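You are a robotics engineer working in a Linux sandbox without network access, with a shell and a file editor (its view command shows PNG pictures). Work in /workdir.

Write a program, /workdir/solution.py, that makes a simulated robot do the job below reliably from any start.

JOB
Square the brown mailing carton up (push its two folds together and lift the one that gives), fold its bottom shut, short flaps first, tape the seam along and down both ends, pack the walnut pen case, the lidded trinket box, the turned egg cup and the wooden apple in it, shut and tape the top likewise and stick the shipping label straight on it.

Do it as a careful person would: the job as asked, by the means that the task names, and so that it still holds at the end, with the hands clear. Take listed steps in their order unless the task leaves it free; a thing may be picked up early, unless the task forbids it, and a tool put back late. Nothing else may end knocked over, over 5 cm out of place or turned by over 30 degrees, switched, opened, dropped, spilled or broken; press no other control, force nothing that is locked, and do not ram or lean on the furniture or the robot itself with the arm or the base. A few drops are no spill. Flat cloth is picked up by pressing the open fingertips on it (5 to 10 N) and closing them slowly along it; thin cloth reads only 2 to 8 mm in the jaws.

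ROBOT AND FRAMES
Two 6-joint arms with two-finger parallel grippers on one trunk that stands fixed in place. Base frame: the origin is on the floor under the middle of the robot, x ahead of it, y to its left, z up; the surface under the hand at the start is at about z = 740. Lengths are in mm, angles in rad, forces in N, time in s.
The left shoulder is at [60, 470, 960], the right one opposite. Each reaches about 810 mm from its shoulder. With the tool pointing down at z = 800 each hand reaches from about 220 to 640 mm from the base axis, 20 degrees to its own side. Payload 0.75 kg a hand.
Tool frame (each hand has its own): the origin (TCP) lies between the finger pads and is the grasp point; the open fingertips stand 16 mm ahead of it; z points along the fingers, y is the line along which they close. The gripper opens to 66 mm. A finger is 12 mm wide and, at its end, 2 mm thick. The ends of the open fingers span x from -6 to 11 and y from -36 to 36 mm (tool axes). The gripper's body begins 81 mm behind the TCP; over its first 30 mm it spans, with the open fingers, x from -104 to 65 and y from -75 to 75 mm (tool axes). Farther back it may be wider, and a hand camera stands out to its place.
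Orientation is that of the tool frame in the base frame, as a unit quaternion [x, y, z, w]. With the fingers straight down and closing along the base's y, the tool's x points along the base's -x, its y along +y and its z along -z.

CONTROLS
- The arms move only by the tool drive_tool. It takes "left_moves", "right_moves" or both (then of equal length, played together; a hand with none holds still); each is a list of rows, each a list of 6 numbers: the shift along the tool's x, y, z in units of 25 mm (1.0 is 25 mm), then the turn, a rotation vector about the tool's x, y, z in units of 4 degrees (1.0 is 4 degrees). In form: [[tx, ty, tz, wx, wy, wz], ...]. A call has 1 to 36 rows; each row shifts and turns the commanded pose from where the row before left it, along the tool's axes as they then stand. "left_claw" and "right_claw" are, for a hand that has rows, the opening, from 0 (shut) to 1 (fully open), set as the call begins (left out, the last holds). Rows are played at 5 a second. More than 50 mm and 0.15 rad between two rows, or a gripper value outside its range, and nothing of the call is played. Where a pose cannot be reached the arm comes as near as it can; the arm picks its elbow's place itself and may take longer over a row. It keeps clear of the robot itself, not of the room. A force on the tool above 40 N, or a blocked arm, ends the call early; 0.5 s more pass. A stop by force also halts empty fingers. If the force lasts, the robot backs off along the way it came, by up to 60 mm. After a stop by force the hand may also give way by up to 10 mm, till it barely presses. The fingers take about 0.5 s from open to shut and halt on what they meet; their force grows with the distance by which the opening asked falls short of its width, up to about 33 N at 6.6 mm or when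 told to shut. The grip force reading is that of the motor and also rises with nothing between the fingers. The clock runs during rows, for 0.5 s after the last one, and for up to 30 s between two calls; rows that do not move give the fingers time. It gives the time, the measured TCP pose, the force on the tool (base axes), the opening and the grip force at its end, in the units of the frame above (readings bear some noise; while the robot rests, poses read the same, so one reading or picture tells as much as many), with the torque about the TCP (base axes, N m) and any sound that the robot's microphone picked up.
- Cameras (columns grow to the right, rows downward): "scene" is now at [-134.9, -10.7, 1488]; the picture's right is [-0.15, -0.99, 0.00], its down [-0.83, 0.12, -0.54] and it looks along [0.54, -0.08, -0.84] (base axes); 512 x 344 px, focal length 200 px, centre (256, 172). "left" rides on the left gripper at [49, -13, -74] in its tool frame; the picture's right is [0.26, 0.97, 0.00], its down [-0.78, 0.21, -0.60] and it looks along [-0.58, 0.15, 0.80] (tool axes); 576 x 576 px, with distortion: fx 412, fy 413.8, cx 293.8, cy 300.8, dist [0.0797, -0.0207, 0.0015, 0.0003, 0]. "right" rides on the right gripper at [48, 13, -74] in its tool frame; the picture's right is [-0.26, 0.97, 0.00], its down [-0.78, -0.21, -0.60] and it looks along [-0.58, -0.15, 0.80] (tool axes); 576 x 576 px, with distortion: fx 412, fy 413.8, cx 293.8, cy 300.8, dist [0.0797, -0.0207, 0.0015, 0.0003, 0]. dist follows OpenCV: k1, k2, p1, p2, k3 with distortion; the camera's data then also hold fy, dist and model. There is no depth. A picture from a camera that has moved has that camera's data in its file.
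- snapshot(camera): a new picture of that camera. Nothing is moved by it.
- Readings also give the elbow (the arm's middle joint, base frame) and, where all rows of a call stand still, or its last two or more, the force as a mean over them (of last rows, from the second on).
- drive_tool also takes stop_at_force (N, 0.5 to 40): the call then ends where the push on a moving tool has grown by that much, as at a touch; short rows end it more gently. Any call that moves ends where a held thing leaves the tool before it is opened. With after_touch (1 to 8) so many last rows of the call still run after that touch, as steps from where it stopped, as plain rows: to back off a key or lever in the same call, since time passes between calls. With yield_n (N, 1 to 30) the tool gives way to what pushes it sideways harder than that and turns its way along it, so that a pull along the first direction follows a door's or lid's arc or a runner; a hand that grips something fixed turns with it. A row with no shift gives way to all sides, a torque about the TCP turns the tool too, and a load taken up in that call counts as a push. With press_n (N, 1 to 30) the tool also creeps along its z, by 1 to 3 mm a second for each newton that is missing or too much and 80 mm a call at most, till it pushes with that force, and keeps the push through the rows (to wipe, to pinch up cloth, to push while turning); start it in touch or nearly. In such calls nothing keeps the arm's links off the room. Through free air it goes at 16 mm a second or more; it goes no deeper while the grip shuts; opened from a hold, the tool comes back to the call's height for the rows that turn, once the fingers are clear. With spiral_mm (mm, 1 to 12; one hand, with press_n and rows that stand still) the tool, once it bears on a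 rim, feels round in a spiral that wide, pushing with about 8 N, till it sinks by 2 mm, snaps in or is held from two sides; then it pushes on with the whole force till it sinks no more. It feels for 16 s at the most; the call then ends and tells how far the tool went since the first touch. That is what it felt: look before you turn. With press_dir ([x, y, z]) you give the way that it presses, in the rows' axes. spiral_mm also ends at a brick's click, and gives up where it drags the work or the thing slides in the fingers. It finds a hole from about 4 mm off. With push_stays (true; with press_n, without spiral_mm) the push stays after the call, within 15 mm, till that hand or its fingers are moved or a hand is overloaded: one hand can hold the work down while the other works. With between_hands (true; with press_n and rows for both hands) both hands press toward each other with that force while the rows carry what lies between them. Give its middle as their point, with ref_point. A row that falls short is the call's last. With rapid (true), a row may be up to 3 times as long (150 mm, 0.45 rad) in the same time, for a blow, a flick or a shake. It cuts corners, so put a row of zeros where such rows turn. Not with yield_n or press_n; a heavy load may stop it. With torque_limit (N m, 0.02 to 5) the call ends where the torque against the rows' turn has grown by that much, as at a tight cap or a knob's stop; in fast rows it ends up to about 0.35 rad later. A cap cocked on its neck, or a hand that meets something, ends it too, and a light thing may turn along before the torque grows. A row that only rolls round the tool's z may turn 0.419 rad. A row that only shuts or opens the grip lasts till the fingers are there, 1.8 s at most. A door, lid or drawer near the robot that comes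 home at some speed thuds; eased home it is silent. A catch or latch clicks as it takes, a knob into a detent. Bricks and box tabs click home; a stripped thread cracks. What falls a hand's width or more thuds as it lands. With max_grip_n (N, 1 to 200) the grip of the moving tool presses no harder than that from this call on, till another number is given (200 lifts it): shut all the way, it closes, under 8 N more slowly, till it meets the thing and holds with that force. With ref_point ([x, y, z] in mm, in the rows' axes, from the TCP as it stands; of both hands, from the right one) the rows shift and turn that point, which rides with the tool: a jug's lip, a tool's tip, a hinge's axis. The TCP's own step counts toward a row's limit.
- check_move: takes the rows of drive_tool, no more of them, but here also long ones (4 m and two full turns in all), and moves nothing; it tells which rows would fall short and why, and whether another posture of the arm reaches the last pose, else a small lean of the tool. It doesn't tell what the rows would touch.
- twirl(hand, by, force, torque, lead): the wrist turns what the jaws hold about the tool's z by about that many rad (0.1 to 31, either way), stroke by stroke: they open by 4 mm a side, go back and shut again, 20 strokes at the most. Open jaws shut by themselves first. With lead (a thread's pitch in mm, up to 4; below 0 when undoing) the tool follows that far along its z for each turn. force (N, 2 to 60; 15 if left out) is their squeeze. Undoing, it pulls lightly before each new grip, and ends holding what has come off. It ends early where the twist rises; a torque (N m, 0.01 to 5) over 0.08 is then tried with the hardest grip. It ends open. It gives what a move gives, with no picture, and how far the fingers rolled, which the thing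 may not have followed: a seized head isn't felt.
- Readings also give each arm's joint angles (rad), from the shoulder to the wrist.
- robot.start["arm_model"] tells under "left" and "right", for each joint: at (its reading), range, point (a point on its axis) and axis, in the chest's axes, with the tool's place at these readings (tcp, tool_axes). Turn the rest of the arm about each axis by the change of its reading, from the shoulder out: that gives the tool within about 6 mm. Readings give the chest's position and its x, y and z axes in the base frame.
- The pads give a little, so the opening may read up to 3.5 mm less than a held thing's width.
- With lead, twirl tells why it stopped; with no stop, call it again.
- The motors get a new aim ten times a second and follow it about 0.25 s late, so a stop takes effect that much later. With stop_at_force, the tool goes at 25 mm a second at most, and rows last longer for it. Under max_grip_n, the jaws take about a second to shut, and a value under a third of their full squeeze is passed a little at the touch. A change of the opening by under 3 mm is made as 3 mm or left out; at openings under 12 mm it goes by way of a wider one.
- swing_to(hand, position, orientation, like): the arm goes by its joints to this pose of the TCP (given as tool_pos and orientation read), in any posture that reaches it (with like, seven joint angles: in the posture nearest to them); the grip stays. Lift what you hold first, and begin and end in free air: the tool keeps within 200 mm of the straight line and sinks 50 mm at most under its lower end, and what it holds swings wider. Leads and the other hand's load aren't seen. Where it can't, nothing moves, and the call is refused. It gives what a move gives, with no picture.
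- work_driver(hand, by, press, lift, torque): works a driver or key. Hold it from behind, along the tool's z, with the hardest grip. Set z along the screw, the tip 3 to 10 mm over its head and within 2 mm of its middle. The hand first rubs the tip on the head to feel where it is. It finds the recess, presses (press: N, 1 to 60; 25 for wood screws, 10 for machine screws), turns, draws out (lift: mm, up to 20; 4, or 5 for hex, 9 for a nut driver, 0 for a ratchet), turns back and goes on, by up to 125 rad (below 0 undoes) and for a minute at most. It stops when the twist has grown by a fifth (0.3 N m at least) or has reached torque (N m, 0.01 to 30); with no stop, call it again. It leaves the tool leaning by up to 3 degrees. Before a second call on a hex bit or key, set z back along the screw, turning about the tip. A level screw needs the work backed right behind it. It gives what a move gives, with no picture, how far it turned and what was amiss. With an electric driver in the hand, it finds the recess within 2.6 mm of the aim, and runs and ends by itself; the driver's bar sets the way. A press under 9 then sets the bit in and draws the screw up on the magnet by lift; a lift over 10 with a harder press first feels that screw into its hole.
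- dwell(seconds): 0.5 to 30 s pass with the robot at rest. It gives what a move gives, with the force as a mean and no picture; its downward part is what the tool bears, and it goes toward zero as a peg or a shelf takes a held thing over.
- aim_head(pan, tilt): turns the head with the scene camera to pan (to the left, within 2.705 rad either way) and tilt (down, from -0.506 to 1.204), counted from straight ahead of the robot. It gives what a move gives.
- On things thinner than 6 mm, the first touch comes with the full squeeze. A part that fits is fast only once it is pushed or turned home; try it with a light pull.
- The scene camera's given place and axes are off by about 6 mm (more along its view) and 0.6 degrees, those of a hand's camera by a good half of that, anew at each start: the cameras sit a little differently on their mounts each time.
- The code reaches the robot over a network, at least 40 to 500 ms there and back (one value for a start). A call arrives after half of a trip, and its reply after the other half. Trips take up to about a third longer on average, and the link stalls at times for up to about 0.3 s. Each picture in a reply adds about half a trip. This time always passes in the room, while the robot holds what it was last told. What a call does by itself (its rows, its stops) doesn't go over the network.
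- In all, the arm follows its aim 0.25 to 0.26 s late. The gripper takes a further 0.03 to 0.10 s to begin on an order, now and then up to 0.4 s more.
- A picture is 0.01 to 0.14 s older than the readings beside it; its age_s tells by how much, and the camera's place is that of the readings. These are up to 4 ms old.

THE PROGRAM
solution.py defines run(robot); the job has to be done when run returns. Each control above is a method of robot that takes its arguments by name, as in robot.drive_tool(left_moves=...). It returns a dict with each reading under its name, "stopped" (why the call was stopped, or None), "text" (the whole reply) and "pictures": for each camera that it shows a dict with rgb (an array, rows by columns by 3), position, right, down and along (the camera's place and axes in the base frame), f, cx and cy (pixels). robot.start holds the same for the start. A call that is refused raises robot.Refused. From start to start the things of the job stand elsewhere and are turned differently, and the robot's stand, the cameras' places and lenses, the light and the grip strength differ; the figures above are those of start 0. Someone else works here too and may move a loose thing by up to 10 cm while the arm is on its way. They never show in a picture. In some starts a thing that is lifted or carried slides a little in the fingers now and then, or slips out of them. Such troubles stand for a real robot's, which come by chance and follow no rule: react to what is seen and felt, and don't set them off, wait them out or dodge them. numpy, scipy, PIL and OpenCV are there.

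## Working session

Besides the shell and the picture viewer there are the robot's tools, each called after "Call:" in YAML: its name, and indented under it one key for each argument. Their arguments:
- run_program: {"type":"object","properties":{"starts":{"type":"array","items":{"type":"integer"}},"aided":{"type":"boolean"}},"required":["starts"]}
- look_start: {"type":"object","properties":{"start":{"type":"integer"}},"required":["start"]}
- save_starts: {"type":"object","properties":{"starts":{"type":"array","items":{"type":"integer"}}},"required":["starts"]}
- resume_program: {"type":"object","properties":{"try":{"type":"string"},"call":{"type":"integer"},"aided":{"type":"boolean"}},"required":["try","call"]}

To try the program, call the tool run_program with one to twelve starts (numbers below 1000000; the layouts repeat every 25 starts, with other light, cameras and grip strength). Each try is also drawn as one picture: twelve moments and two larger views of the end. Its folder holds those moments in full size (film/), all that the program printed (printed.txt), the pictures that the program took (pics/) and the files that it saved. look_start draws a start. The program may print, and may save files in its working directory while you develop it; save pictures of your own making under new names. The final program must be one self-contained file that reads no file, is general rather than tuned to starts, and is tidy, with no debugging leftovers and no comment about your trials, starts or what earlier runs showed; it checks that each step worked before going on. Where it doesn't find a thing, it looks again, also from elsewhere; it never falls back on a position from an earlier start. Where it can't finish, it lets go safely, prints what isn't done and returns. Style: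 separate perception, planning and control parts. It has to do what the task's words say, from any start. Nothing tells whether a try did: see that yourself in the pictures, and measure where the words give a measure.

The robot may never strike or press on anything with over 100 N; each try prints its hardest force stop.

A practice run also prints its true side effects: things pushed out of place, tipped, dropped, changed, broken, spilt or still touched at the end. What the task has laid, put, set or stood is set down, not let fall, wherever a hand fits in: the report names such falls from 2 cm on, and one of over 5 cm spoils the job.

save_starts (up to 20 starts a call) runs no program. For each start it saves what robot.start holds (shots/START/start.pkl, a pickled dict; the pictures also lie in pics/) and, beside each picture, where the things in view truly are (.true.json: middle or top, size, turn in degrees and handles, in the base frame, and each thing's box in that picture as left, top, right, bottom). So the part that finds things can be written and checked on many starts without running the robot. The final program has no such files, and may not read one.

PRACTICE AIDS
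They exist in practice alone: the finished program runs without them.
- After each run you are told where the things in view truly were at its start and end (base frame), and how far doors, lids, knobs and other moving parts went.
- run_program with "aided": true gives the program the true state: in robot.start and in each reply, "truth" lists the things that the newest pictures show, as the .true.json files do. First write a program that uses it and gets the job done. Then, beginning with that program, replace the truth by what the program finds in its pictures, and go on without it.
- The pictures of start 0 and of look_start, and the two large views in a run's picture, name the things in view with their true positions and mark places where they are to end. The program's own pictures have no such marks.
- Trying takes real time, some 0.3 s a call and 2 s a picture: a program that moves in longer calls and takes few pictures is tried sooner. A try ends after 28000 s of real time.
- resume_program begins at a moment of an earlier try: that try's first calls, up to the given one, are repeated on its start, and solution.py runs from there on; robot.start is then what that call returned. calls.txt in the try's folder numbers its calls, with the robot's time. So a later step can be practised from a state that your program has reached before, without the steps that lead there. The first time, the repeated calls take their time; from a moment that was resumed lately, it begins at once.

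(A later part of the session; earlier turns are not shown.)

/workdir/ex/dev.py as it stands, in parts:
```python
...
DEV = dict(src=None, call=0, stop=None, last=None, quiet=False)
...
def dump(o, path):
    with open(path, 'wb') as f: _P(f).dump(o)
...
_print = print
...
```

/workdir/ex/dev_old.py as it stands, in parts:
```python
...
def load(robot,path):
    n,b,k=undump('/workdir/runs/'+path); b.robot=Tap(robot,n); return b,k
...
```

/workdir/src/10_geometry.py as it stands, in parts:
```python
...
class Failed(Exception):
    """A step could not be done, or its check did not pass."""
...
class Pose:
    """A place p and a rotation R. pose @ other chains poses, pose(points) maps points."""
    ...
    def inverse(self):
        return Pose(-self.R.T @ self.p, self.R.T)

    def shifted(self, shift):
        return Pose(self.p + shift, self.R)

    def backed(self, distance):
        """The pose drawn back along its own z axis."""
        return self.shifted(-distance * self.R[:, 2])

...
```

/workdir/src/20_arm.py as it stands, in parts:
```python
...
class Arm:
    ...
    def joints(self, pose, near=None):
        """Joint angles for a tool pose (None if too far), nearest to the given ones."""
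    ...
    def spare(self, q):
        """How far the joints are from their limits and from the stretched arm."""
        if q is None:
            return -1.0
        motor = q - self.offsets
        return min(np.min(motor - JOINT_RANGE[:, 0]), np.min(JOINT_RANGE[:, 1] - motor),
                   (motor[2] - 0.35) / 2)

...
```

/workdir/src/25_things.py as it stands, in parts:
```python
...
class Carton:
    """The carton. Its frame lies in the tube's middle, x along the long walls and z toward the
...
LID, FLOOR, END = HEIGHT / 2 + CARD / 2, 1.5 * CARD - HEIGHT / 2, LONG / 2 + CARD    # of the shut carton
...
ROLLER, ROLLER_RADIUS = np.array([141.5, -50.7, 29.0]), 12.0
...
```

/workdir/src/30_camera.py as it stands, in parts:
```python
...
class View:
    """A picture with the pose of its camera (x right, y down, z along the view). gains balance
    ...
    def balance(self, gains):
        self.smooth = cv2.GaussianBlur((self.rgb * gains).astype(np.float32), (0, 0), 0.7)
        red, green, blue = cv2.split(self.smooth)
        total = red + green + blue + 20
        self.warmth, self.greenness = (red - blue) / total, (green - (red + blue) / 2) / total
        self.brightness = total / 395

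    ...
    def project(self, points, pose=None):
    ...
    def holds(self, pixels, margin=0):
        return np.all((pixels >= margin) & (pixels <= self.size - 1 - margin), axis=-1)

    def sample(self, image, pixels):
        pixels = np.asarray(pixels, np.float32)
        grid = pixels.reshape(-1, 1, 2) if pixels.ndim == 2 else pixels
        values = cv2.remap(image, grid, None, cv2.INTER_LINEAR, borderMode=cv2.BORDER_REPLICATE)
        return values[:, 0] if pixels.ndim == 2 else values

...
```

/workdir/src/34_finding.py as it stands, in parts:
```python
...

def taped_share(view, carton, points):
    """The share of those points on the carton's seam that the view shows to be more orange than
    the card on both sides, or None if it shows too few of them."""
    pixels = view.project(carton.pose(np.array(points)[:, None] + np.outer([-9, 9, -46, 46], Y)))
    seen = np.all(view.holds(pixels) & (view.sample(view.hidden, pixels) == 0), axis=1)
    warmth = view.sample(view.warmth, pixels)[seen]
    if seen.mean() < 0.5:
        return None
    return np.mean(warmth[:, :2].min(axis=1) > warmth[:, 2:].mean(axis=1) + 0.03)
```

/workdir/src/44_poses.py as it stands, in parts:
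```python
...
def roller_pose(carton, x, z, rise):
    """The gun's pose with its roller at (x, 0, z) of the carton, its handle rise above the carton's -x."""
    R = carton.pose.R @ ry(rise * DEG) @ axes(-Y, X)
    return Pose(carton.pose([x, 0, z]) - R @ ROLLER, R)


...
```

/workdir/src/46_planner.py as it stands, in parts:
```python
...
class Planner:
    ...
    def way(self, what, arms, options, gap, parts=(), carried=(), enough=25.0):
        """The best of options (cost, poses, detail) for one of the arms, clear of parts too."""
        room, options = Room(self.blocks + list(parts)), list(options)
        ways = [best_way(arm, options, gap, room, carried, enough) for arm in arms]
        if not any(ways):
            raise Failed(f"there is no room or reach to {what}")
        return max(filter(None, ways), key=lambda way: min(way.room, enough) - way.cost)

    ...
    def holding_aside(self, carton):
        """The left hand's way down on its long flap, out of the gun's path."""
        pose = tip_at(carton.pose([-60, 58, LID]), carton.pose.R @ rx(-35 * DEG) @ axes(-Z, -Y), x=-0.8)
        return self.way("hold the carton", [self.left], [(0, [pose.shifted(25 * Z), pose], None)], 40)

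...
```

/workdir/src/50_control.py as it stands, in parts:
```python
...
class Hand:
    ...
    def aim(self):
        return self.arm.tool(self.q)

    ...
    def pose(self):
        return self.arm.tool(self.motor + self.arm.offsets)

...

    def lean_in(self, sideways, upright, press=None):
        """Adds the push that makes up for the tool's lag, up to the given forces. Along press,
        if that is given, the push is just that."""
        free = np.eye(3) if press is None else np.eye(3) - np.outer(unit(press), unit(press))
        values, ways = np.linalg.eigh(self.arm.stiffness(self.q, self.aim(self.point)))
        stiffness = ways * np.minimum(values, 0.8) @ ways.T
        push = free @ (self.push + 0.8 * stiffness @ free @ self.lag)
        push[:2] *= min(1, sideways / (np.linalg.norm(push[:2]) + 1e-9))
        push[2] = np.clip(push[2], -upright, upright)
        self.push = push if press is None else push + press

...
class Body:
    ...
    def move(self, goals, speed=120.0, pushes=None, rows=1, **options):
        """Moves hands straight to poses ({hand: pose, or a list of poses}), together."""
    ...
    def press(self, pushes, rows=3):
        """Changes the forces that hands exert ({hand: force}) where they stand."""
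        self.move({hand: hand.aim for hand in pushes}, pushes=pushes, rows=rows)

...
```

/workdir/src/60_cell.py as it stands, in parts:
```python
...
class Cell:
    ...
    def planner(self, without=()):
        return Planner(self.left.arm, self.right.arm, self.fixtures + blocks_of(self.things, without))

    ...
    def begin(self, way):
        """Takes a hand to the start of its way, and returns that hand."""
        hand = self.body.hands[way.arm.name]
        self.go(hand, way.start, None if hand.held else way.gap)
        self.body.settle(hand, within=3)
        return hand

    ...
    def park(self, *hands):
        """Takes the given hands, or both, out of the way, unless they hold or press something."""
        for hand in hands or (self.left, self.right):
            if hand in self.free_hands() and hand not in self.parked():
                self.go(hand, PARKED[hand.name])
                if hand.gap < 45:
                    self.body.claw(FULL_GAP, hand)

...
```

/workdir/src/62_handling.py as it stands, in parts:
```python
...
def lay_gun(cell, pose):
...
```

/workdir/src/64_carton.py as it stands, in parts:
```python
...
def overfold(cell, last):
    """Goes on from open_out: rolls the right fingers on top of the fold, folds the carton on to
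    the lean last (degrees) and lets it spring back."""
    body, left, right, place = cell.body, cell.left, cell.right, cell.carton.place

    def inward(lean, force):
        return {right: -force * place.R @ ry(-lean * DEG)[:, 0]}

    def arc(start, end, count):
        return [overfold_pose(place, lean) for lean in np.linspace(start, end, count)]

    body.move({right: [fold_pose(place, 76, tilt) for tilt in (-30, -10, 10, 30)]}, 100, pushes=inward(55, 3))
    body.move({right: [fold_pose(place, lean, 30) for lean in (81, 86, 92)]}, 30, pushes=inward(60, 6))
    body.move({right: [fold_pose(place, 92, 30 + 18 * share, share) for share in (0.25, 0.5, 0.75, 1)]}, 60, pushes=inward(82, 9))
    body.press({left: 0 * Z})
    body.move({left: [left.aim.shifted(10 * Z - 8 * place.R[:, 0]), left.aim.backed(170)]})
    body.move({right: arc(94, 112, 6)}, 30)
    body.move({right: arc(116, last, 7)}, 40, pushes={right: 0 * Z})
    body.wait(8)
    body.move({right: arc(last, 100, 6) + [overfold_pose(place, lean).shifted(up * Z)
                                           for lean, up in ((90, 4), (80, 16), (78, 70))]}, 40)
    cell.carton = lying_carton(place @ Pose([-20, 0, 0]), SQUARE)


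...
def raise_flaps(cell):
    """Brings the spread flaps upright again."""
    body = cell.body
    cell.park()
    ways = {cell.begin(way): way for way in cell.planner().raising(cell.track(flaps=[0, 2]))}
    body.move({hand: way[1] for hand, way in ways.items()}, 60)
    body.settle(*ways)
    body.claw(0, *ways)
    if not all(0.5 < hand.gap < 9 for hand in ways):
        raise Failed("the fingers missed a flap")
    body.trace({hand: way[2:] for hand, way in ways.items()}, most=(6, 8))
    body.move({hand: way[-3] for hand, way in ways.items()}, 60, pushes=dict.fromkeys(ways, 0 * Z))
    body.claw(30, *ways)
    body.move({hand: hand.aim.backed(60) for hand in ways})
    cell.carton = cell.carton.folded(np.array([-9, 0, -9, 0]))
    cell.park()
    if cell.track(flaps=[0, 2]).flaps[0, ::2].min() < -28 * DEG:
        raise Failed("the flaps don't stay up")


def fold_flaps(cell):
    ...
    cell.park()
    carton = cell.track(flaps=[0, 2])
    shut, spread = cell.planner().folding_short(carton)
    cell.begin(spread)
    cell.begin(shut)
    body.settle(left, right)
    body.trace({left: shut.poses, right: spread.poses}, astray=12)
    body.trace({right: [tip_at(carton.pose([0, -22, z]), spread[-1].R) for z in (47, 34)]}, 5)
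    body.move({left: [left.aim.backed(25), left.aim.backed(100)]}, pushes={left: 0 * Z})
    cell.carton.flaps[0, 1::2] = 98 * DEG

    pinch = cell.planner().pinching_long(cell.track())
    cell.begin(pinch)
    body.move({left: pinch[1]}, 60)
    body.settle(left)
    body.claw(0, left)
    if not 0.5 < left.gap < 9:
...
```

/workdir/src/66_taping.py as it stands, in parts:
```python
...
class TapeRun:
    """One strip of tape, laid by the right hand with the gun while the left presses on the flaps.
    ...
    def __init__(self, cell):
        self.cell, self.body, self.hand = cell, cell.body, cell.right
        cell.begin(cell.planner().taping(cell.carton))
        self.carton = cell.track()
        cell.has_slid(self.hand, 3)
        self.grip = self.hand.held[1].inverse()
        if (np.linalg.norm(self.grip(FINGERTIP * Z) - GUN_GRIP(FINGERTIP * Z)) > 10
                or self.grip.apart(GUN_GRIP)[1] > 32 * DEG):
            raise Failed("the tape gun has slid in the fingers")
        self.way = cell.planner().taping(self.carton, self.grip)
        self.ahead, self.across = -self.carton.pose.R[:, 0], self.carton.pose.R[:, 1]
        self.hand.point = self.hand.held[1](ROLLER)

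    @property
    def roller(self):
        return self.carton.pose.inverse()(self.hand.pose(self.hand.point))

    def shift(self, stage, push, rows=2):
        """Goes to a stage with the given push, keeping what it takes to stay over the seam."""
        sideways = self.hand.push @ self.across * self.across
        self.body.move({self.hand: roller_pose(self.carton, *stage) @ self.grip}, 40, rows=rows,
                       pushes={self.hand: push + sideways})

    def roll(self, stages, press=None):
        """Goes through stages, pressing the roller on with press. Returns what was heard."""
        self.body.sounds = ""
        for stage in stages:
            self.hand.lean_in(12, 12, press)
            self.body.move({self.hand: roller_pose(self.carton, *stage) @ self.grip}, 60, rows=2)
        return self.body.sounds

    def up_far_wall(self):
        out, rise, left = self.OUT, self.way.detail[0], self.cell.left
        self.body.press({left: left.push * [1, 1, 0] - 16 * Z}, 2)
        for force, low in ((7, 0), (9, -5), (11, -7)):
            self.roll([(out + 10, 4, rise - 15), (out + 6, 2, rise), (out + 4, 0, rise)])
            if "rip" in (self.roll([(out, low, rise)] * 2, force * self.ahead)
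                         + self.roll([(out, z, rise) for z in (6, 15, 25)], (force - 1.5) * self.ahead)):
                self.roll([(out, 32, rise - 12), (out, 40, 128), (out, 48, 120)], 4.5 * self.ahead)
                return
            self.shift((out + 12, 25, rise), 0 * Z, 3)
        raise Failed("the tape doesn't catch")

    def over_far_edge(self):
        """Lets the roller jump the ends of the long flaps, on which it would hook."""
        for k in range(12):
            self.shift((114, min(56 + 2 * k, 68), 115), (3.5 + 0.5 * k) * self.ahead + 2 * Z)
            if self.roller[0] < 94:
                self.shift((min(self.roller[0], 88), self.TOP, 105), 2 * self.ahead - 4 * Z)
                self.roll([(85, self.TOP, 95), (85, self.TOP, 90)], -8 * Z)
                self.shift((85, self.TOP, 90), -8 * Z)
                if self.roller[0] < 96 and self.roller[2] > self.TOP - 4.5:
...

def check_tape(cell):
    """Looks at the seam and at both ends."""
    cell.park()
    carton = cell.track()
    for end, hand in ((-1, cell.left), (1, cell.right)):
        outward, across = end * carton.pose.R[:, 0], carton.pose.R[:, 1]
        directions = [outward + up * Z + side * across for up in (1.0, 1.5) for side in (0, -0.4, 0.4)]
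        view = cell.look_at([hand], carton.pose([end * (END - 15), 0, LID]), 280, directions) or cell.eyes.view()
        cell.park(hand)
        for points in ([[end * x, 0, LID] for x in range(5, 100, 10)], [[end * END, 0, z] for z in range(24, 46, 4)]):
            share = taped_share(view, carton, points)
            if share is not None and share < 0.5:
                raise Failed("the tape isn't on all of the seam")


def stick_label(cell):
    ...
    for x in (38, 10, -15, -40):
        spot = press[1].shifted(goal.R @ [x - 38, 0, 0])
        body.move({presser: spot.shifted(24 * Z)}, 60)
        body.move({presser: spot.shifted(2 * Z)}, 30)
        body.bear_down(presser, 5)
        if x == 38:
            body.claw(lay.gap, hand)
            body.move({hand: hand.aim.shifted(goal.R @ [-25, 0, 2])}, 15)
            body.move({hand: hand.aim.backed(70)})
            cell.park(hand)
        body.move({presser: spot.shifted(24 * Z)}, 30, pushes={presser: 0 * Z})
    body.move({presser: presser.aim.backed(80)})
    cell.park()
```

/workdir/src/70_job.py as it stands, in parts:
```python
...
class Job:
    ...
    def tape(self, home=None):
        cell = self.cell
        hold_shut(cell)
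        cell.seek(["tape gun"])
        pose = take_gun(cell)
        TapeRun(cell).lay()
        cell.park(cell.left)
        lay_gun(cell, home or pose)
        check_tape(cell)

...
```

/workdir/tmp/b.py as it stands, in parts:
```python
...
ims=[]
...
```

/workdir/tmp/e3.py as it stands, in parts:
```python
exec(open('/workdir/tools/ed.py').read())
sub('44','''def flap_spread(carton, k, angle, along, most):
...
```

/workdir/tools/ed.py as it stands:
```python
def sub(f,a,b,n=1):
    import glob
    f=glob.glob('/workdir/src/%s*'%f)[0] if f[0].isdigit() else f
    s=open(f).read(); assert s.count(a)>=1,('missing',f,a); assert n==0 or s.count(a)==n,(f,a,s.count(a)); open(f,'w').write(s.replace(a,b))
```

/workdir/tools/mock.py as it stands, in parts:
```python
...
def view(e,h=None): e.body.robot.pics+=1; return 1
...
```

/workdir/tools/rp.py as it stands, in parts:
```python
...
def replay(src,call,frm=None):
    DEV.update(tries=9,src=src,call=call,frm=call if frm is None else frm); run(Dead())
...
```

```bash
cd /workdir && cat tools/ed.py && cat > tmp/e1.py <<'EOF'
exec(open('/workdir/tools/ed.py').read())
s=open('/workdir/src/66_taping.py').read()
a=s.index('        self.hand.point = self.hand.held[1](ROLLER)\n')
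b=s.index('def check_tape')
new='''        self.hand.point = self.hand.held[1](ROLLER)
        self.offset = np.zeros(3)    # what the roller's place reads more than it is felt to be

    @property
    def roller(self):
        return self.carton.pose.inverse()(self.hand.pose(self.hand.point)) - self.offset

    def feel(self, axis, at):
        """Notes that the face on which the roller is pressed puts it at that coordinate."""
        self.offset[axis] = np.clip(self.offset[axis] + self.roller[axis] - at, -14, 14)

    def tool(self, x, z, rise):
        return roller_pose(self.carton, x + self.offset[0], z + self.offset[2], rise) @ self.grip

    def shift(self, stage, push, rows=2):
        """Goes to a stage with the given push, keeping what it takes to stay over the seam."""
        sideways = self.hand.push @ self.across * self.across
        self.body.move({self.hand: self.tool(*stage)}, 40, rows=rows, pushes={self.hand: push + sideways})

    def roll(self, stages, press=None):
        """Goes through stages, pressing the roller on with press. Returns what was heard."""
        self.body.sounds = ""
        for stage in stages:
            self.hand.lean_in(12, 12, press)
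            self.body.move({self.hand: self.tool(*stage)}, 60, rows=2)
        return self.body.sounds

    def unbroken(self, heard):
        if "snap" in heard:
            raise Failed("the tape has torn")
        return heard

    def up_far_wall(self):
        out, rise, left = self.OUT, self.way.detail[0], self.cell.left
        self.body.press({left: left.push * [1, 1, 0] - 16 * Z}, 2)
        for force, low in ((7, 0), (9, -5), (11, -7)):
            self.roll([(out + 10, 4, rise - 15), (out + 6, 2, rise), (out + 4, 0, rise)])
            self.roll([(out, low, rise)], force * self.ahead)
            self.feel(0, out)
            if "rip" in self.roll([(out, z, rise) for z in (low, 6, 17, 28)], force * self.ahead):
                self.unbroken(self.roll([(out, 36, min(rise - 10, 140)), (out, 44, 128)], 6 * self.ahead))
                return
            self.shift((out + 12, 25, rise), 0 * Z, 3)
        raise Failed("the tape doesn't catch")

    def over_far_edge(self):
        """Lets the roller jump the ends of the long flaps, on which it would hook."""
        self.body.sounds = ""
        for k in range(14):
            self.shift((self.OUT - 3, min(52 + 3 * k, 68), 118), (4.5 + 0.35 * k) * self.ahead + 2 * Z)
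            if self.roller[0] < 96:
                self.shift((np.clip(self.roller[0], 87, 90), self.TOP, 108), 0.5 * self.ahead - 5 * Z)
                self.unbroken(self.body.sounds)
                self.unbroken(self.roll([(87, self.TOP, 98), (85, self.TOP, 90)], -8 * Z))
                self.shift((85, self.TOP, 90), -8 * Z)
                if self.roller[0] < 97 and self.roller[2] > self.TOP - 9:
                    return
        raise Failed("the roller doesn't get over the edge")

    def along_seam(self):
        body, left, force = self.body, self.cell.left, 8
        body.move({left: left.aim.shifted(30 * Z)}, 40, pushes={left: 0 * Z})
        aside = self.cell.planner().holding_aside(self.carton)
        self.cell.begin(aside)
        body.move({left: aside[1]}, 40)
        body.press({left: -18 * Z}, 4)
        self.offset[0] = 0
        self.unbroken(self.roll([(85, self.TOP, 70), (85, self.TOP, 55), (70, self.TOP, 55)], -force * Z))
        for x in range(38, -91, -32):
            heard = self.unbroken(self.roll([(x, self.TOP, 55)], -force * Z))
            force = min(force + 1.5 * ("rip" not in heard), 11)
            if x in (6, -58):
                self.feel(2, self.TOP)

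    def over_near_edge(self):
        """Rolls on till the roller is felt to drop, and takes it below the edge."""
        out, rise = self.OUT, self.way.detail[1]
        for x in range(-102, -150, -7):
            self.unbroken(self.roll([(x, self.TOP - 2, min(rise + 18, 48))], -6 * Z))
            if x < -105 and self.roller[2] < self.TOP - 7:
                break
        else:
            raise Failed("the roller doesn't get to the edge")
        self.hand.push[2] = 0
        self.offset[0] = np.clip(self.roller[0] + out - 2, -20, 0)
        self.roll([(-out - 3, 44, rise + 6), (-out - 2, 34, rise)])

    def down_near_wall(self):
        """Rolls down and tilts the blade into the tape."""
        out, rise = self.OUT, self.way.detail[1]
        for force in (6.5, 8.5, 10.5):
            self.unbroken(self.roll([(-out, 32, rise)], -force * self.ahead))
            self.feel(0, -out)
            heard = self.unbroken(self.roll([(-out, z, rise) for z in (24, 14)], -force * self.ahead))
            if "rip" in heard + self.roll([(-out, z, rise) for z in (5, -4)], -force * self.ahead):
                break
        cut = any(self.roll([(-out, -4, angle)], -force * self.ahead).endswith("snap")
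                  for angle, force in ((38, 4), (46, 4), (55, 4), (62, 4), (68, 4), (60, 7), (70, 7)))
        self.body.move({self.hand: self.way[-1]}, 30, pushes={self.hand: 0 * Z})
        if not cut:
            raise Failed("the blade doesn't cut the tape")

    def lay(self):
        body, left = self.body, self.cell.left
        self.up_far_wall()
        self.over_far_edge()
        self.along_seam()
        self.over_near_edge()
        self.down_near_wall()
        self.hand.point = np.zeros(3)
        body.move({self.hand: self.way[-1].shifted(60 * Z)}, 50)
        body.press({left: 0 * Z}, 2)
        body.move({left: left.retreat(90)})


'''
open('/workdir/src/66_taping.py','w').write(s[:a]+new+s[b:])
sub('50','''    def lean_in(self, sideways''','''    def retreat(self, by):
        """The pose that far back along the fingers, or as nearly so as the arm reaches."""
        poses = (self.aim.backed(back * by).shifted(up * by * Z)
                 for back, up in ((1, 0), (0.7, 0), (0.4, 0.4), (0, 0.7), (0.4, 0), (0, 0.3)))
        return next((pose for pose in poses if self.arm.spare(self.arm.joints(pose, self.q)) > 0), self.aim)

    def lean_in(self, sideways''')
sub('66','body.move({hand: hand.aim.backed(70)})','body.move({hand: hand.retreat(70)})')
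sub('66','body.move({presser: presser.aim.backed(80)})','body.move({presser: presser.retreat(80)})')
sub('64','left.aim.backed(170)','left.retreat(170)')
sub('64','{hand: hand.aim.backed(60) for hand in ways}','{hand: hand.retreat(60) for hand in ways}')
sub('64','left.aim.backed(100)','left.retreat(100)')
EOF
python3 tmp/e1.py; grep -n "aim.backed\|aim.shifted" src/*.py | cut -c1-170; cat src/30_camera.py | sed -n 1,120p
```

```text
def sub(f,a,b,n=1):
    import glob
    f=glob.glob('/workdir/src/%s*'%f)[0] if f[0].isdigit() else f
    s=open(f).read(); assert s.count(a)>=1,('missing',f,a); assert n==0 or s.count(a)==n,(f,a,s.count(a)); open(f,'w').write(s.replace(a,b))
src/50_control.py:54:        poses = (self.aim.backed(back * by).shifted(up * by * Z)
src/62_handling.py:118:        away = (hand.aim.backed(back).shifted(up * Z) for back, up in ((60, 25), (60, 0), (0, 60), (25, 10)))
src/64_carton.py:90:    body.move({left: [left.aim.shifted(10 * Z - 8 * place.R[:, 0]), left.retreat(170)]})
src/64_carton.py:191:    body.move({left: [left.aim.backed(25), left.retreat(100)]}, pushes={left: 0 * Z})
src/64_carton.py:202:    body.move({right: right.aim.shifted(110 * Z)}, pushes={right: 0 * Z})
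src/64_carton.py:252:    body.move({right: [right.aim.shifted(22 * Z + 4 * outward), right.aim.shifted(70 * Z + 50 * outward)]}, 60,
src/66_taping.py:85:        body.move({left: left.aim.shifted(30 * Z)}, 40, pushes={left: 0 * Z})
src/66_taping.py:181:            body.move({hand: hand.aim.shifted(goal.R @ [-25, 0, 2])}, 15)
# ======================================================================================
# Perception: cameras and outlines
# ======================================================================================


class View:
    """A picture with the pose of its camera (x right, y down, z along the view). gains balance
    the camera's colours; hidden marks the pixels that aren't to be trusted."""

    def __init__(self, picture, hand=None, motor=None, gains=1.0):
        self.rgb = np.asarray(picture["rgb"])
        self.hand, self.motor = hand, motor
        u, _, v = np.linalg.svd(np.column_stack([picture[k] for k in ("right", "down", "along")]))
        self.pose = Pose(picture["position"], u @ v)
        self.focal = np.array([picture["f"], picture.get("fy", picture["f"])], float)
        self.centre = np.array([picture["cx"], picture["cy"]]) - 0.5
        self.dist = np.array(picture.get("dist", np.zeros(5)), float)
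        self.size = np.array(self.rgb.shape[1::-1])
        self.hidden = np.zeros(self.rgb.shape[:2], np.uint8)
        self.balance(gains)

    def balance(self, gains):
        self.smooth = cv2.GaussianBlur((self.rgb * gains).astype(np.float32), (0, 0), 0.7)
        red, green, blue = cv2.split(self.smooth)
        total = red + green + blue + 20
        self.warmth, self.greenness = (red - blue) / total, (green - (red + blue) / 2) / total
        self.brightness = total / 395

    def likeness(self, colour):
        """An image that is positive where the picture has that colour."""
        warm, green, bright = self.warmth, self.greenness, self.brightness
        return {"card": lambda: (warm - 0.075) / 0.1,
                "table": lambda: -(warm + 0.02) / 0.04,
                "red": lambda: np.minimum((-green - 0.07) / 0.08, (warm - 0.14) / 0.1),
                "tape": lambda: np.minimum((warm - 0.2) / 0.08, (green + 0.3) / 0.1),
                "purple": lambda: np.minimum((-green - 0.04) / 0.04, (0.2 - warm) / 0.06),
                "orange": lambda: np.minimum((warm - 0.15) / 0.1, (green + 0.08) / 0.04),
                "walnut": lambda: np.minimum((warm - 0.03) / 0.08, (green + 0.05) / 0.03),
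                "pale": lambda: np.minimum.reduce([(warm - 0.035) / 0.05, (0.2 - warm) / 0.05,
                                                   (green + 0.02) / 0.03, (bright - 0.6) / 0.2]),
                "white": lambda: np.minimum((bright - 1.15) / 0.5, (0.1 - warm) / 0.05)}[colour]()

    def hide(self, balls):
        """Marks what balls (x, y, z, radius) cover as hidden."""
        local = (balls[:, :3] - self.pose.p) @ self.pose.R
        distance = np.linalg.norm(local, axis=1)
        ahead = local[:, 2] > 0.35 * distance
        radii = self.focal[0] * balls[ahead, 3] * distance[ahead] / local[ahead, 2] ** 2 + 2
        for pixel, radius in zip(self.project(balls[ahead, :3]), radii):
            cv2.circle(self.hidden, tuple(np.round(pixel).astype(int).tolist()), int(radius), 1, -1)

    def hide_fingers(self, tool, gap):
        """Marks the fingers of the hand that carries the camera as hidden."""
        for side in (-1, 1):
            pixels = self.project(tool((FINGER + Y * gap / 2) * [1, side, 1]))
            self.hidden |= filled(self.hidden.shape, [pixels])

    def project(self, points, pose=None):
        pose = pose or self.pose
        local = (np.asarray(points, float) - pose.p) @ pose.R
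        xy = np.clip(local[..., :2] / np.maximum(local[..., 2:], 1.0), -3, 3)
        x, y = xy[..., 0], xy[..., 1]
        k1, k2, p1, p2, _ = self.dist
        r = np.minimum(x * x + y * y, 2.0)
        gain = 1 + k1 * r + k2 * r * r
        bent = np.stack([x * gain + 2 * p1 * x * y + p2 * (r + 2 * x * x),
                         y * gain + p1 * (r + 2 * y * y) + 2 * p2 * x * y], axis=-1)
        return bent * self.focal + self.centre

    def rays(self, pixels):
        pixels = np.asarray(pixels, float)
        flat = ((pixels - self.centre) / self.focal).reshape(-1, 1, 2)
        xy = cv2.undistortPoints(flat, np.eye(3), self.dist).reshape(pixels.shape)
        return np.concatenate([xy, np.ones_like(xy[..., :1])], axis=-1) @ self.pose.R.T

    def at_height(self, pixels, z):
        rays = self.rays(pixels)
        return self.pose.p + rays * ((z - self.pose.p[2]) / rays[..., 2:])

    def holds(self, pixels, margin=0):
        return np.all((pixels >= margin) & (pixels <= self.size - 1 - margin), axis=-1)

    def sample(self, image, pixels):
        pixels = np.asarray(pixels, np.float32)
        grid = pixels.reshape(-1, 1, 2) if pixels.ndim == 2 else pixels
        values = cv2.remap(image, grid, None, cv2.INTER_LINEAR, borderMode=cv2.BORDER_REPLICATE)
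        return values[:, 0] if pixels.ndim == 2 else values

    def covered(self, solids):
        """The mask of the pixels that convex solids (arrays of points) cover."""
        ahead = [points[self.ahead(points)] for points in solids]
        return filled(self.hidden.shape, [self.project(points) for points in ahead if len(points)])

    def ahead(self, points):
        """The indices of a solid's points that lie before the camera; of a box, all or none."""
        indices = np.flatnonzero((points - self.pose.p) @ self.pose.R[:, 2] > 20)
        return indices[:len(indices) * (len(indices) >= 8)]

    def from_above(self, image, z, low, high, cell):
        """The image as it lies on the plane at height z, rows along x, and where it is seen."""
        x, y = np.meshgrid(np.arange(low[0], high[0], cell), np.arange(low[1], high[1], cell),
                           indexing="ij")
        points = np.stack([x, y, np.full_like(x, z)], axis=-1)
        pixels = self.project(points)
        seen = self.holds(pixels) & ((points - self.pose.p) @ self.pose.R[:, 2] > 20)
        return self.sample(image, pixels), seen & (self.sample(self.hidden, pixels) == 0)


def filled(shape, point_sets):
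    """A mask with the convex hull of each set of pixels filled."""
    mask = np.zeros(shape, np.uint8)
    for pixels in point_sets:
        cv2.fillConvexPoly(mask, cv2.convexHull(np.round(pixels * 8).astype(np.int32)), 1, shift=3)
    return mask


class Outline:
    """Points on the common outline of convex solids in one view, and where the picture has
    them. Points that are hidden, or that lie in the mask avoid, are left out."""
```

```bash
cd /workdir && cat > tmp/e1.py <<'EOF'
exec(open('/workdir/tools/ed.py').read())
s=open('/workdir/src/66_taping.py').read()
a=s.index('    def roll(self, stages')
b=s.index('def check_tape')
new='''    def roll(self, stages, press=None):
        """Goes through stages, pressing the roller on with press. Returns what was heard."""
        mark = len(self.body.sounds)
        for stage in stages:
            self.hand.lean_in(12, 12, press)
            self.body.move({self.hand: self.tool(*stage)}, 60, rows=2)
        return self.body.sounds[mark:]

    def up_far_wall(self):
        out, rise, left = self.OUT, self.way.detail[0], self.cell.left
        self.body.press({left: left.push * [1, 1, 0] - 16 * Z}, 2)
        for force, low in ((7, 0), (9, -5), (11, -7)):
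            self.roll([(out + 10, 4, rise - 15), (out + 6, 2, rise), (out + 4, 0, rise)])
            self.roll([(out, low, rise)], force * self.ahead)
            self.feel(0, out)
            if "rip" in self.roll([(out, z, rise) for z in (low, 6, 17, 28)], force * self.ahead):
                return
            self.shift((out + 12, 25, rise), 0 * Z, 3)
        raise Failed("the tape doesn't catch")

    def over_far_edge(self):
        """Lets the roller jump the ends of the long flaps, on which it would hook."""
        self.roll([(self.OUT, 36, min(self.way.detail[0] - 10, 140)), (self.OUT, 44, 128)], 6 * self.ahead)
        for k in range(14):
            self.shift((self.OUT - 3, min(52 + 3 * k, 68), 118), (4.5 + 0.35 * k) * self.ahead + 2 * Z)
            if self.roller[0] < 96:
                self.shift((np.clip(self.roller[0], 87, 90), self.TOP, 108), 0.5 * self.ahead - 5 * Z)
                self.roll([(87, self.TOP, 98), (85, self.TOP, 90)], -8 * Z)
                self.shift((85, self.TOP, 90), -8 * Z)
                if self.roller[0] < 97 and self.roller[2] > self.TOP - 9:
                    return
        raise Failed("the roller doesn't get over the edge")

    def along_seam(self):
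        body, left, force = self.body, self.cell.left, 8
        body.move({left: left.aim.shifted(30 * Z)}, 40, pushes={left: 0 * Z})
        aside = self.cell.planner().holding_aside(self.carton)
        self.cell.begin(aside)
        body.move({left: aside[1]}, 40)
        body.press({left: -18 * Z}, 4)
        self.offset[0] = 0
        self.roll([(85, self.TOP, 70), (85, self.TOP, 55), (70, self.TOP, 55)], -force * Z)
        for x in range(38, -91, -32):
            force = min(force + 1.5 * ("rip" not in self.roll([(x, self.TOP, 55)], -force * Z)), 11)
            if x in (6, -58):
                self.feel(2, self.TOP)

    def over_near_edge(self):
        """Rolls on till the roller is felt to drop, and presses it on below the edge."""
        out, rise = self.OUT, self.way.detail[1]
        for x in range(-102, -150, -7):
            self.roll([(x, self.TOP - 2, min(rise + 18, 48))], -6 * Z)
            if x < -105 and self.roller[2] < self.TOP - 7:
                break
        self.hand.push[2] = 0
        self.offset[0] = np.clip(self.roller[0] + out - 2, -20, 0)
        self.roll([(-out - 3, 44, rise + 6), (-out - 2, 34, rise)])
        self.roll([(-out, 32, rise)], -6.5 * self.ahead)
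        self.feel(0, -out)
        self.roll([(-out, 24, rise)], -6.5 * self.ahead)

    def down_near_wall(self):
        """Rolls down and tilts the blade into the tape."""
        out, rise = self.OUT, self.way.detail[1]
        for force, heights in ((6.5, (14, 5, -4)), (9, (24, 14, 5, -4)), (11, (24, 14, 5, -4))):
            if "rip" in self.roll([(-out, z, rise) for z in heights], -force * self.ahead):
                break
        cut = any(self.roll([(-out, -4, angle)], -force * self.ahead).endswith("snap")
                  for angle, force in ((38, 4), (46, 4), (55, 4), (62, 4), (68, 4), (60, 7), (70, 7)))
        self.body.move({self.hand: self.way[-1]}, 30, pushes={self.hand: 0 * Z})
        if not cut:
            raise Failed("the blade doesn't cut the tape")

    def lay(self):
        """Lays the strip. False if it has parted on the way."""
        body, left = self.body, self.cell.left
        self.up_far_wall()
        body.sounds = ""
        self.over_far_edge()
        self.along_seam()
        self.over_near_edge()
        whole = "snap" not in body.sounds
        self.down_near_wall()
        self.hand.point = np.zeros(3)
        body.move({self.hand: self.way[-1].shifted(60 * Z)}, 50)
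        body.press({left: 0 * Z}, 2)
        body.move({left: left.retreat(90)})
        return whole


'''
open('/workdir/src/66_taping.py','w').write(s[:a]+new+s[b:])
sub('70','''        TapeRun(cell).lay()
        cell.park(cell.left)
        lay_gun(cell, home or pose)
''','''        whole = TapeRun(cell).lay()
        cell.park(cell.left)
        lay_gun(cell, home or pose)
        if not whole:
            raise Failed("the tape has torn")
''')
sub('62','''        away = (hand.aim.backed(back).shifted(up * Z) for back, up in ((60, 25), (60, 0), (0, 60), (25, 10)))
        pose = next((pose for pose in away if hand.arm.spare(hand.arm.joints(pose, hand.q)) > 0), hand.aim)
        body.move({hand: pose}, 60)
''','''        body.move({hand: hand.retreat(60, 25)}, 60)
''')
sub('50','''    def retreat(self, by):
        """The pose that far back along the fingers, or as nearly so as the arm reaches."""
        poses = (self.aim.backed(back * by).shifted(up * by * Z)
                 for back, up in ((1, 0), (0.7, 0), (0.4, 0.4), (0, 0.7), (0.4, 0), (0, 0.3)))
''','''    def retreat(self, by, rise=0):
        """The pose that far back along the fingers and higher by rise, or as nearly so as the arm reaches."""
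        poses = (self.aim.backed(back * by).shifted(up * by * Z)
                 for back, up in ((1, rise / by), (1, 0), (0.7, 0), (0.4, 0.4), (0, 0.7), (0.4, 0), (0, 0.3)))
''')
EOF
python3 tmp/e1.py; cat tools/rp.py; cat tools/snaps.py
```

```text
"""offline replay: exec this, then replay(run, call[, frm]) -> JOB, VIEWS{n: view}, STATE{n: (things, carton)}. old=True uses the run's own code"""
import glob,os,sys,copy
os.makedirs('/workdir/tmp/rp',exist_ok=True); os.chdir('/workdir/tmp/rp'); sys.path.append('/workdir/tools'); from mont import mont
SRC=os.environ.get('OLD')
exec(compile(open(glob.glob('/workdir/runs/%03d_*/solution.py'%int(SRC.split('_')[0]))[0]).read().split('\nDEV.update')[0] if SRC else ''.join(open(f).read() for f in sorted(glob.glob('/workdir/src/*.py'))+['/workdir/ex/dev.py']),'/workdir/solution.py','exec'))
VIEWS,STATE={},{}
def _v(r,t,e,*a): VIEWS[TAP.n]=r; STATE[TAP.n]=(dict(JOB.cell.things),copy.deepcopy(JOB.cell.carton),dict(TAP.T)) if 'JOB' in globals() else None
wrap_(Eyes,'view',_v)
class Dead:
    class Refused(Exception): pass
    def __getattr__(s,k): raise Ended
def replay(src,call,frm=None):
    DEV.update(tries=9,src=src,call=call,frm=call if frm is None else frm); run(Dead())
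def draw(view,solids=(),col=(0,255,0),im=None,hidden=True,crop=None,z=None):
    z=z or (1 if view.hand else 3)
    if im is None:
        im=(255*(view.rgb[...,::-1]/255.)**.7).astype(np.uint8).copy()
        if hidden: im[view.hidden>0,2]=np.minimum(im[view.hidden>0,2].astype(int)+40,255)
        im=cv2.resize(im,None,fx=z,fy=z,interpolation=cv2.INTER_CUBIC)
    for s in solids:
        if np.min((s-view.pose.p)@view.pose.R[:,2])>20: cv2.polylines(im,[cv2.convexHull((((view.project(thickened(s))+.5)*z-.5)*8).astype(np.int32))],True,col,1,cv2.LINE_AA,3)
    return im
def around(im,view,p,r,z=None):
    z=z or (1 if view.hand else 3); u,v=(view.project(p)*z).astype(int); im=cv2.copyMakeBorder(im,r,r,r,r,0); return im[v:v+2*r,u:u+2*r]
def out(ims,cols=3,scale=1): mont(ims,'/workdir/tmp/m.png',cols,scale)
"""snaps.py scale cols run:call ... -> tmp/m.png"""
import sys
A=sys.argv[1:]
exec(open('/workdir/tools/rp.py').read())
ims=[];C={}
for a in A[2:]:
    r,n=a.split(':'); R=C.setdefault(r,None) or records(r); C[r]=R
    name,a,rep=R[int(n)]
    im=unpacked(rep)['pictures'][a['camera']]['rgb'][...,::-1]
    if a['camera']=='scene': im=cv2.resize(im[40:232,160:352],(576,576))
    im=np.ascontiguousarray((255*(im/255.)**.8).astype(np.uint8)); cv2.putText(im,r+':'+n,(4,24),0,.8,(255,255,255),2); ims.append(im)
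out(ims,int(A[1]),float(A[0]))
```

```bash
cd /workdir && cat > tmp/t1.py <<'EOF'
import os; os.environ['OLD']='071'
exec(open('/workdir/tools/rp.py').read())
DATA=[]
_ts=taped_share
def taped_share(view,carton,points):
    if not DATA or DATA[-1][1] is not view: DATA.append((DEV['src']+':%d'%TAP.n,view,copy.deepcopy(carton)))
    return _ts(view,carton,points)
for src,a,b in (('71_0',344,480),('71_8',326,470),('71_8',326,900),('71_10',734,860),('71_4',280,430),('71_10',273,430)):
    try: replay(src,b,a)
    except BaseException as e: _print('exc',repr(e))
U={}
for n,v,c in DATA: U[n]=(n,dict(rgb=v.rgb,smooth=v.smooth,pose=(v.pose.p,v.pose.R),focal=v.focal,centre=v.centre,dist=v.dist,hidden=v.hidden,hand=v.hand),(c.pose.p,c.pose.R))
pickle.dump(list(U.values()),open('/workdir/tmp/tapeviews.pkl','wb')); _print(list(U))
EOF
timeout 560 python3 tmp/t1.py 2>&1 | tail -8 | cut -c1-300
```

```text
failed at call 898
exc KeyError(899)
Trouble with the step 'tape the top': the tape isn't on all of the seam.
failed at call 848
ended at call 860
ended at call 430
ended at call 430
['71_0:470', '71_0:474', '71_8:461', '71_8:465', '71_8:604', '71_8:609', '71_8:895', '71_8:898', '71_10:848', '71_4:405', '71_4:409', '71_10:402', '71_10:407']
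```

```bash
cd /workdir && cat > tmp/t2.py <<'EOF'
exec(open('/workdir/tools/rp.py').read())
D=pickle.load(open('/workdir/tmp/tapeviews.pkl','rb')); ims=[]
for n,d,(p,R) in D:
    v=View.__new__(View); vars(v).update(d); v.pose=Pose(*d['pose']); v.size=np.array(v.rgb.shape[1::-1]); v.rgb=d['smooth']; v.balance(1.); C=Pose(p,R)
    end=1 if (v.pose.p-p)@R[:,0]>0 else -1
    S=np.arange(0,END+80,1.); Yy=np.arange(-70,71,1.)
    P=np.array([[[end*min(s,END),y,LID-max(s-END,0)] for y in Yy] for s in S]); px=v.project(C(P))
    im=np.clip(v.sample(v.smooth,px),0,255); im=(255*(im/255)**.7).astype(np.uint8)[...,::-1].copy(); im[v.sample(v.hidden,px)>0]//=2
    cv2.putText(im,n,(2,12),0,.45,(255,255,255),1); ims.append(im)
    f=lambda I,rows:(I[rows][:,[61,79]].mean(1),I[rows][:,[24,116]].mean(1))
    W,B=v.sample(v.warmth,px),v.sample(v.brightness,px); rows=[20,50,90,120,130,140,148,156]
    w,w0=f(W,rows); b,b0=f(B,rows); _print(n.ljust(10),'dw',np.round(100*(w-w0)).astype(int),'b',np.round(100*b/b0).astype(int))
out(ims,7,1)
EOF
python3 tmp/t2.py
```

```text
71_0:470   dw [18 19 18 14 14 15 14 15] b [87 85 85 82 86 88 89 89]
71_0:474   dw [2 1 4 9 8 8 7 7] b [112 114 106  91  93  92  93  93]
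71_8:461   dw [19 18 19 16  6  0  0  0] b [ 85  84  82  82  91  98  99 101]
71_8:465   dw [2 0 4 8 8 8 7 7] b [114 117 107  95  95  93  93  94]
71_8:604   dw [18 18 19 16  4  0  0  0] b [86 84 83 84 94 99 97 98]
71_8:609   dw [-1 -1  4  8  8  8  8  8] b [120 121 107  89  92  91  92  93]
71_8:895   dw [18 19 19 17  5  0  0  0] b [86 82 84 83 93 98 98 98]
71_8:898   dw [-1 -2  3  7  8  8  8  8] b [122 123 108  93  92  92  92  95]
71_10:848  dw [18 19 19  0  0  0  0  5] b [ 85  86  86 104 104 105 106 102]
71_4:405   dw [18 19 19 17 16 16 16 15] b [85 84 84 81 87 90 90 90]
71_4:409   dw [ 8  8 11  6  7  7  7  6] b [97 96 94 95 95 94 94 95]
71_10:402  dw [18 19 19 14 13 13 13 13] b [86 85 86 84 89 92 93 93]
71_10:407  dw [12 12 14  7  6  6  7  7] b [91 90 89 95 96 97 97 97]
```

View /workdir/tmp/m.png

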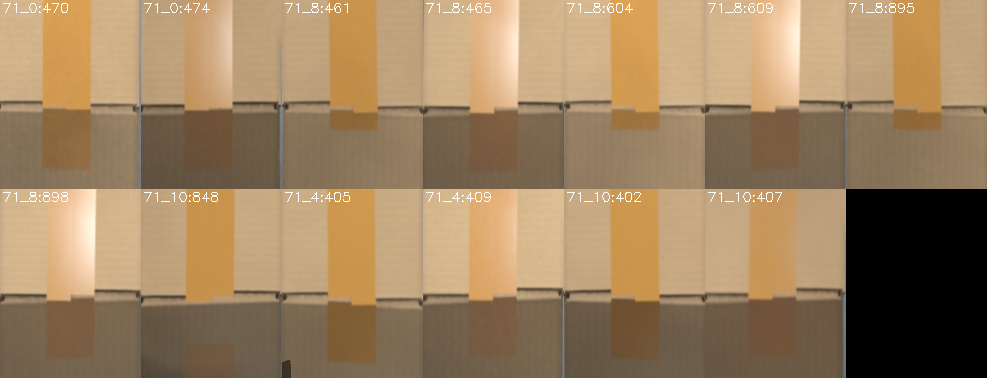

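```bash
cd /workdir && cat > tmp/e1.py <<'EOF'
exec(open('/workdir/tools/ed.py').read())
s=open('/workdir/src/34_finding.py').read()
a=s.index('def taped_share'); b=s.index('0.03)',a)+len('0.03)\n')
new='''def taped_share(view, carton, points):
    """The share of those points on the carton's seam that the view shows to be more orange or
    more shiny than the card on both sides, or None if it shows too few of them."""
    pixels = view.project(carton.pose(np.array(points)[:, None] + np.outer([-9, 9, -46, 46], Y)))
    seen = np.all(view.holds(pixels) & (view.sample(view.hidden, pixels) == 0), axis=1)
    if seen.mean() < 0.5:
        return None
    warmth, brightness = (view.sample(image, pixels)[seen] for image in (view.warmth, view.brightness))
    shine = np.maximum(brightness[:, :2] / brightness[:, 2:].mean(axis=1, keepdims=True) - 1, 0)
    return np.mean((warmth[:, :2] + 0.3 * shine).min(axis=1) > warmth[:, 2:].mean(axis=1) + 0.025)
'''
open('/workdir/src/34_finding.py','w').write(s[:a]+new+s[b:])
sub('66','for z in range(24, 46, 4)]','for z in range(12, 44, 6)]')
sub('66','share < 0.5','share < 0.7')
EOF
python3 tmp/e1.py; cat > tmp/t3.py <<'EOF'
exec(open('/workdir/tools/rp.py').read())
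D=pickle.load(open('/workdir/tmp/tapeviews.pkl','rb')); ims=[]
for n,d,(p,R) in D:
    v=View.__new__(View); vars(v).update(d); v.pose=Pose(*d['pose']); v.size=np.array(v.rgb.shape[1::-1]); v.rgb=d['smooth']; v.balance(1.); C=Carton(Pose(p,R))
    end=1 if (v.pose.p-p)@R[:,0]>0 else -1
    _print(n,[round(taped_share(v,C,P),2) for P in ([[end * x, 0, LID] for x in range(5, 100, 10)], [[end * END, 0, z] for z in range(12, 44, 6)])],end='; ')
EOF
python3 tmp/t3.py; python3 tools/mock.py 0 4 8 2>&1 | tail; cat tools/go.sh
```

```text
71_0:470 [np.float64(1.0), np.float64(1.0)]; 71_0:474 [np.float64(1.0), np.float64(1.0)]; 71_8:461 [np.float64(1.0), np.float64(0.33)]; 71_8:465 [np.float64(1.0), np.float64(1.0)]; 71_8:604 [np.float64(1.0), np.float64(0.33)]; 71_8:609 [np.float64(1.0), np.float64(1.0)]; 71_8:895 [np.float64(1.0), np.float64(0.33)]; 71_8:898 [np.float64(1.0), np.float64(1.0)]; 71_10:848 [np.float64(1.0), np.float64(0.0)]; 71_4:405 [np.float64(1.0), np.float64(1.0)]; 71_4:409 [np.float64(1.0), np.float64(1.0)]; 71_10:402 [np.float64(1.0), np.float64(1.0)]; 71_10:407 [np.float64(1.0), np.float64(1.0)]; LAYOUT 4
   workplace as is 0 ['trinket box', 'apple', 'egg cup'] 1s
   workplace as is 0 [] 1s
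   rake (21, 35, -55)
   rake (21, 35, -55)
  OK calls 606 pics 116 t 1148 cpu 14
LAYOUT 8
   workplace [(389, -164, -83), (390, -110, -83)] ['trinket box', 'apple', 'pen case', 'egg cup'] 3s
   workplace as is 0 [] 1s
  OK calls 621 pics 118 t 1152 cpu 16
#!/bin/sh
# tools/go.sh "python for DEV" : builds solution.py with the harness
cd /workdir; cat src/*.py ex/dev.py > solution.py; echo "DEV.update($1)" >> solution.py; [ -n "$2" ] && cat $2 >> solution.py; python3 -m py_compile solution.py
```

```bash
cd /workdir && tools/go.sh "tries=3"
```

```text
(no output)
```

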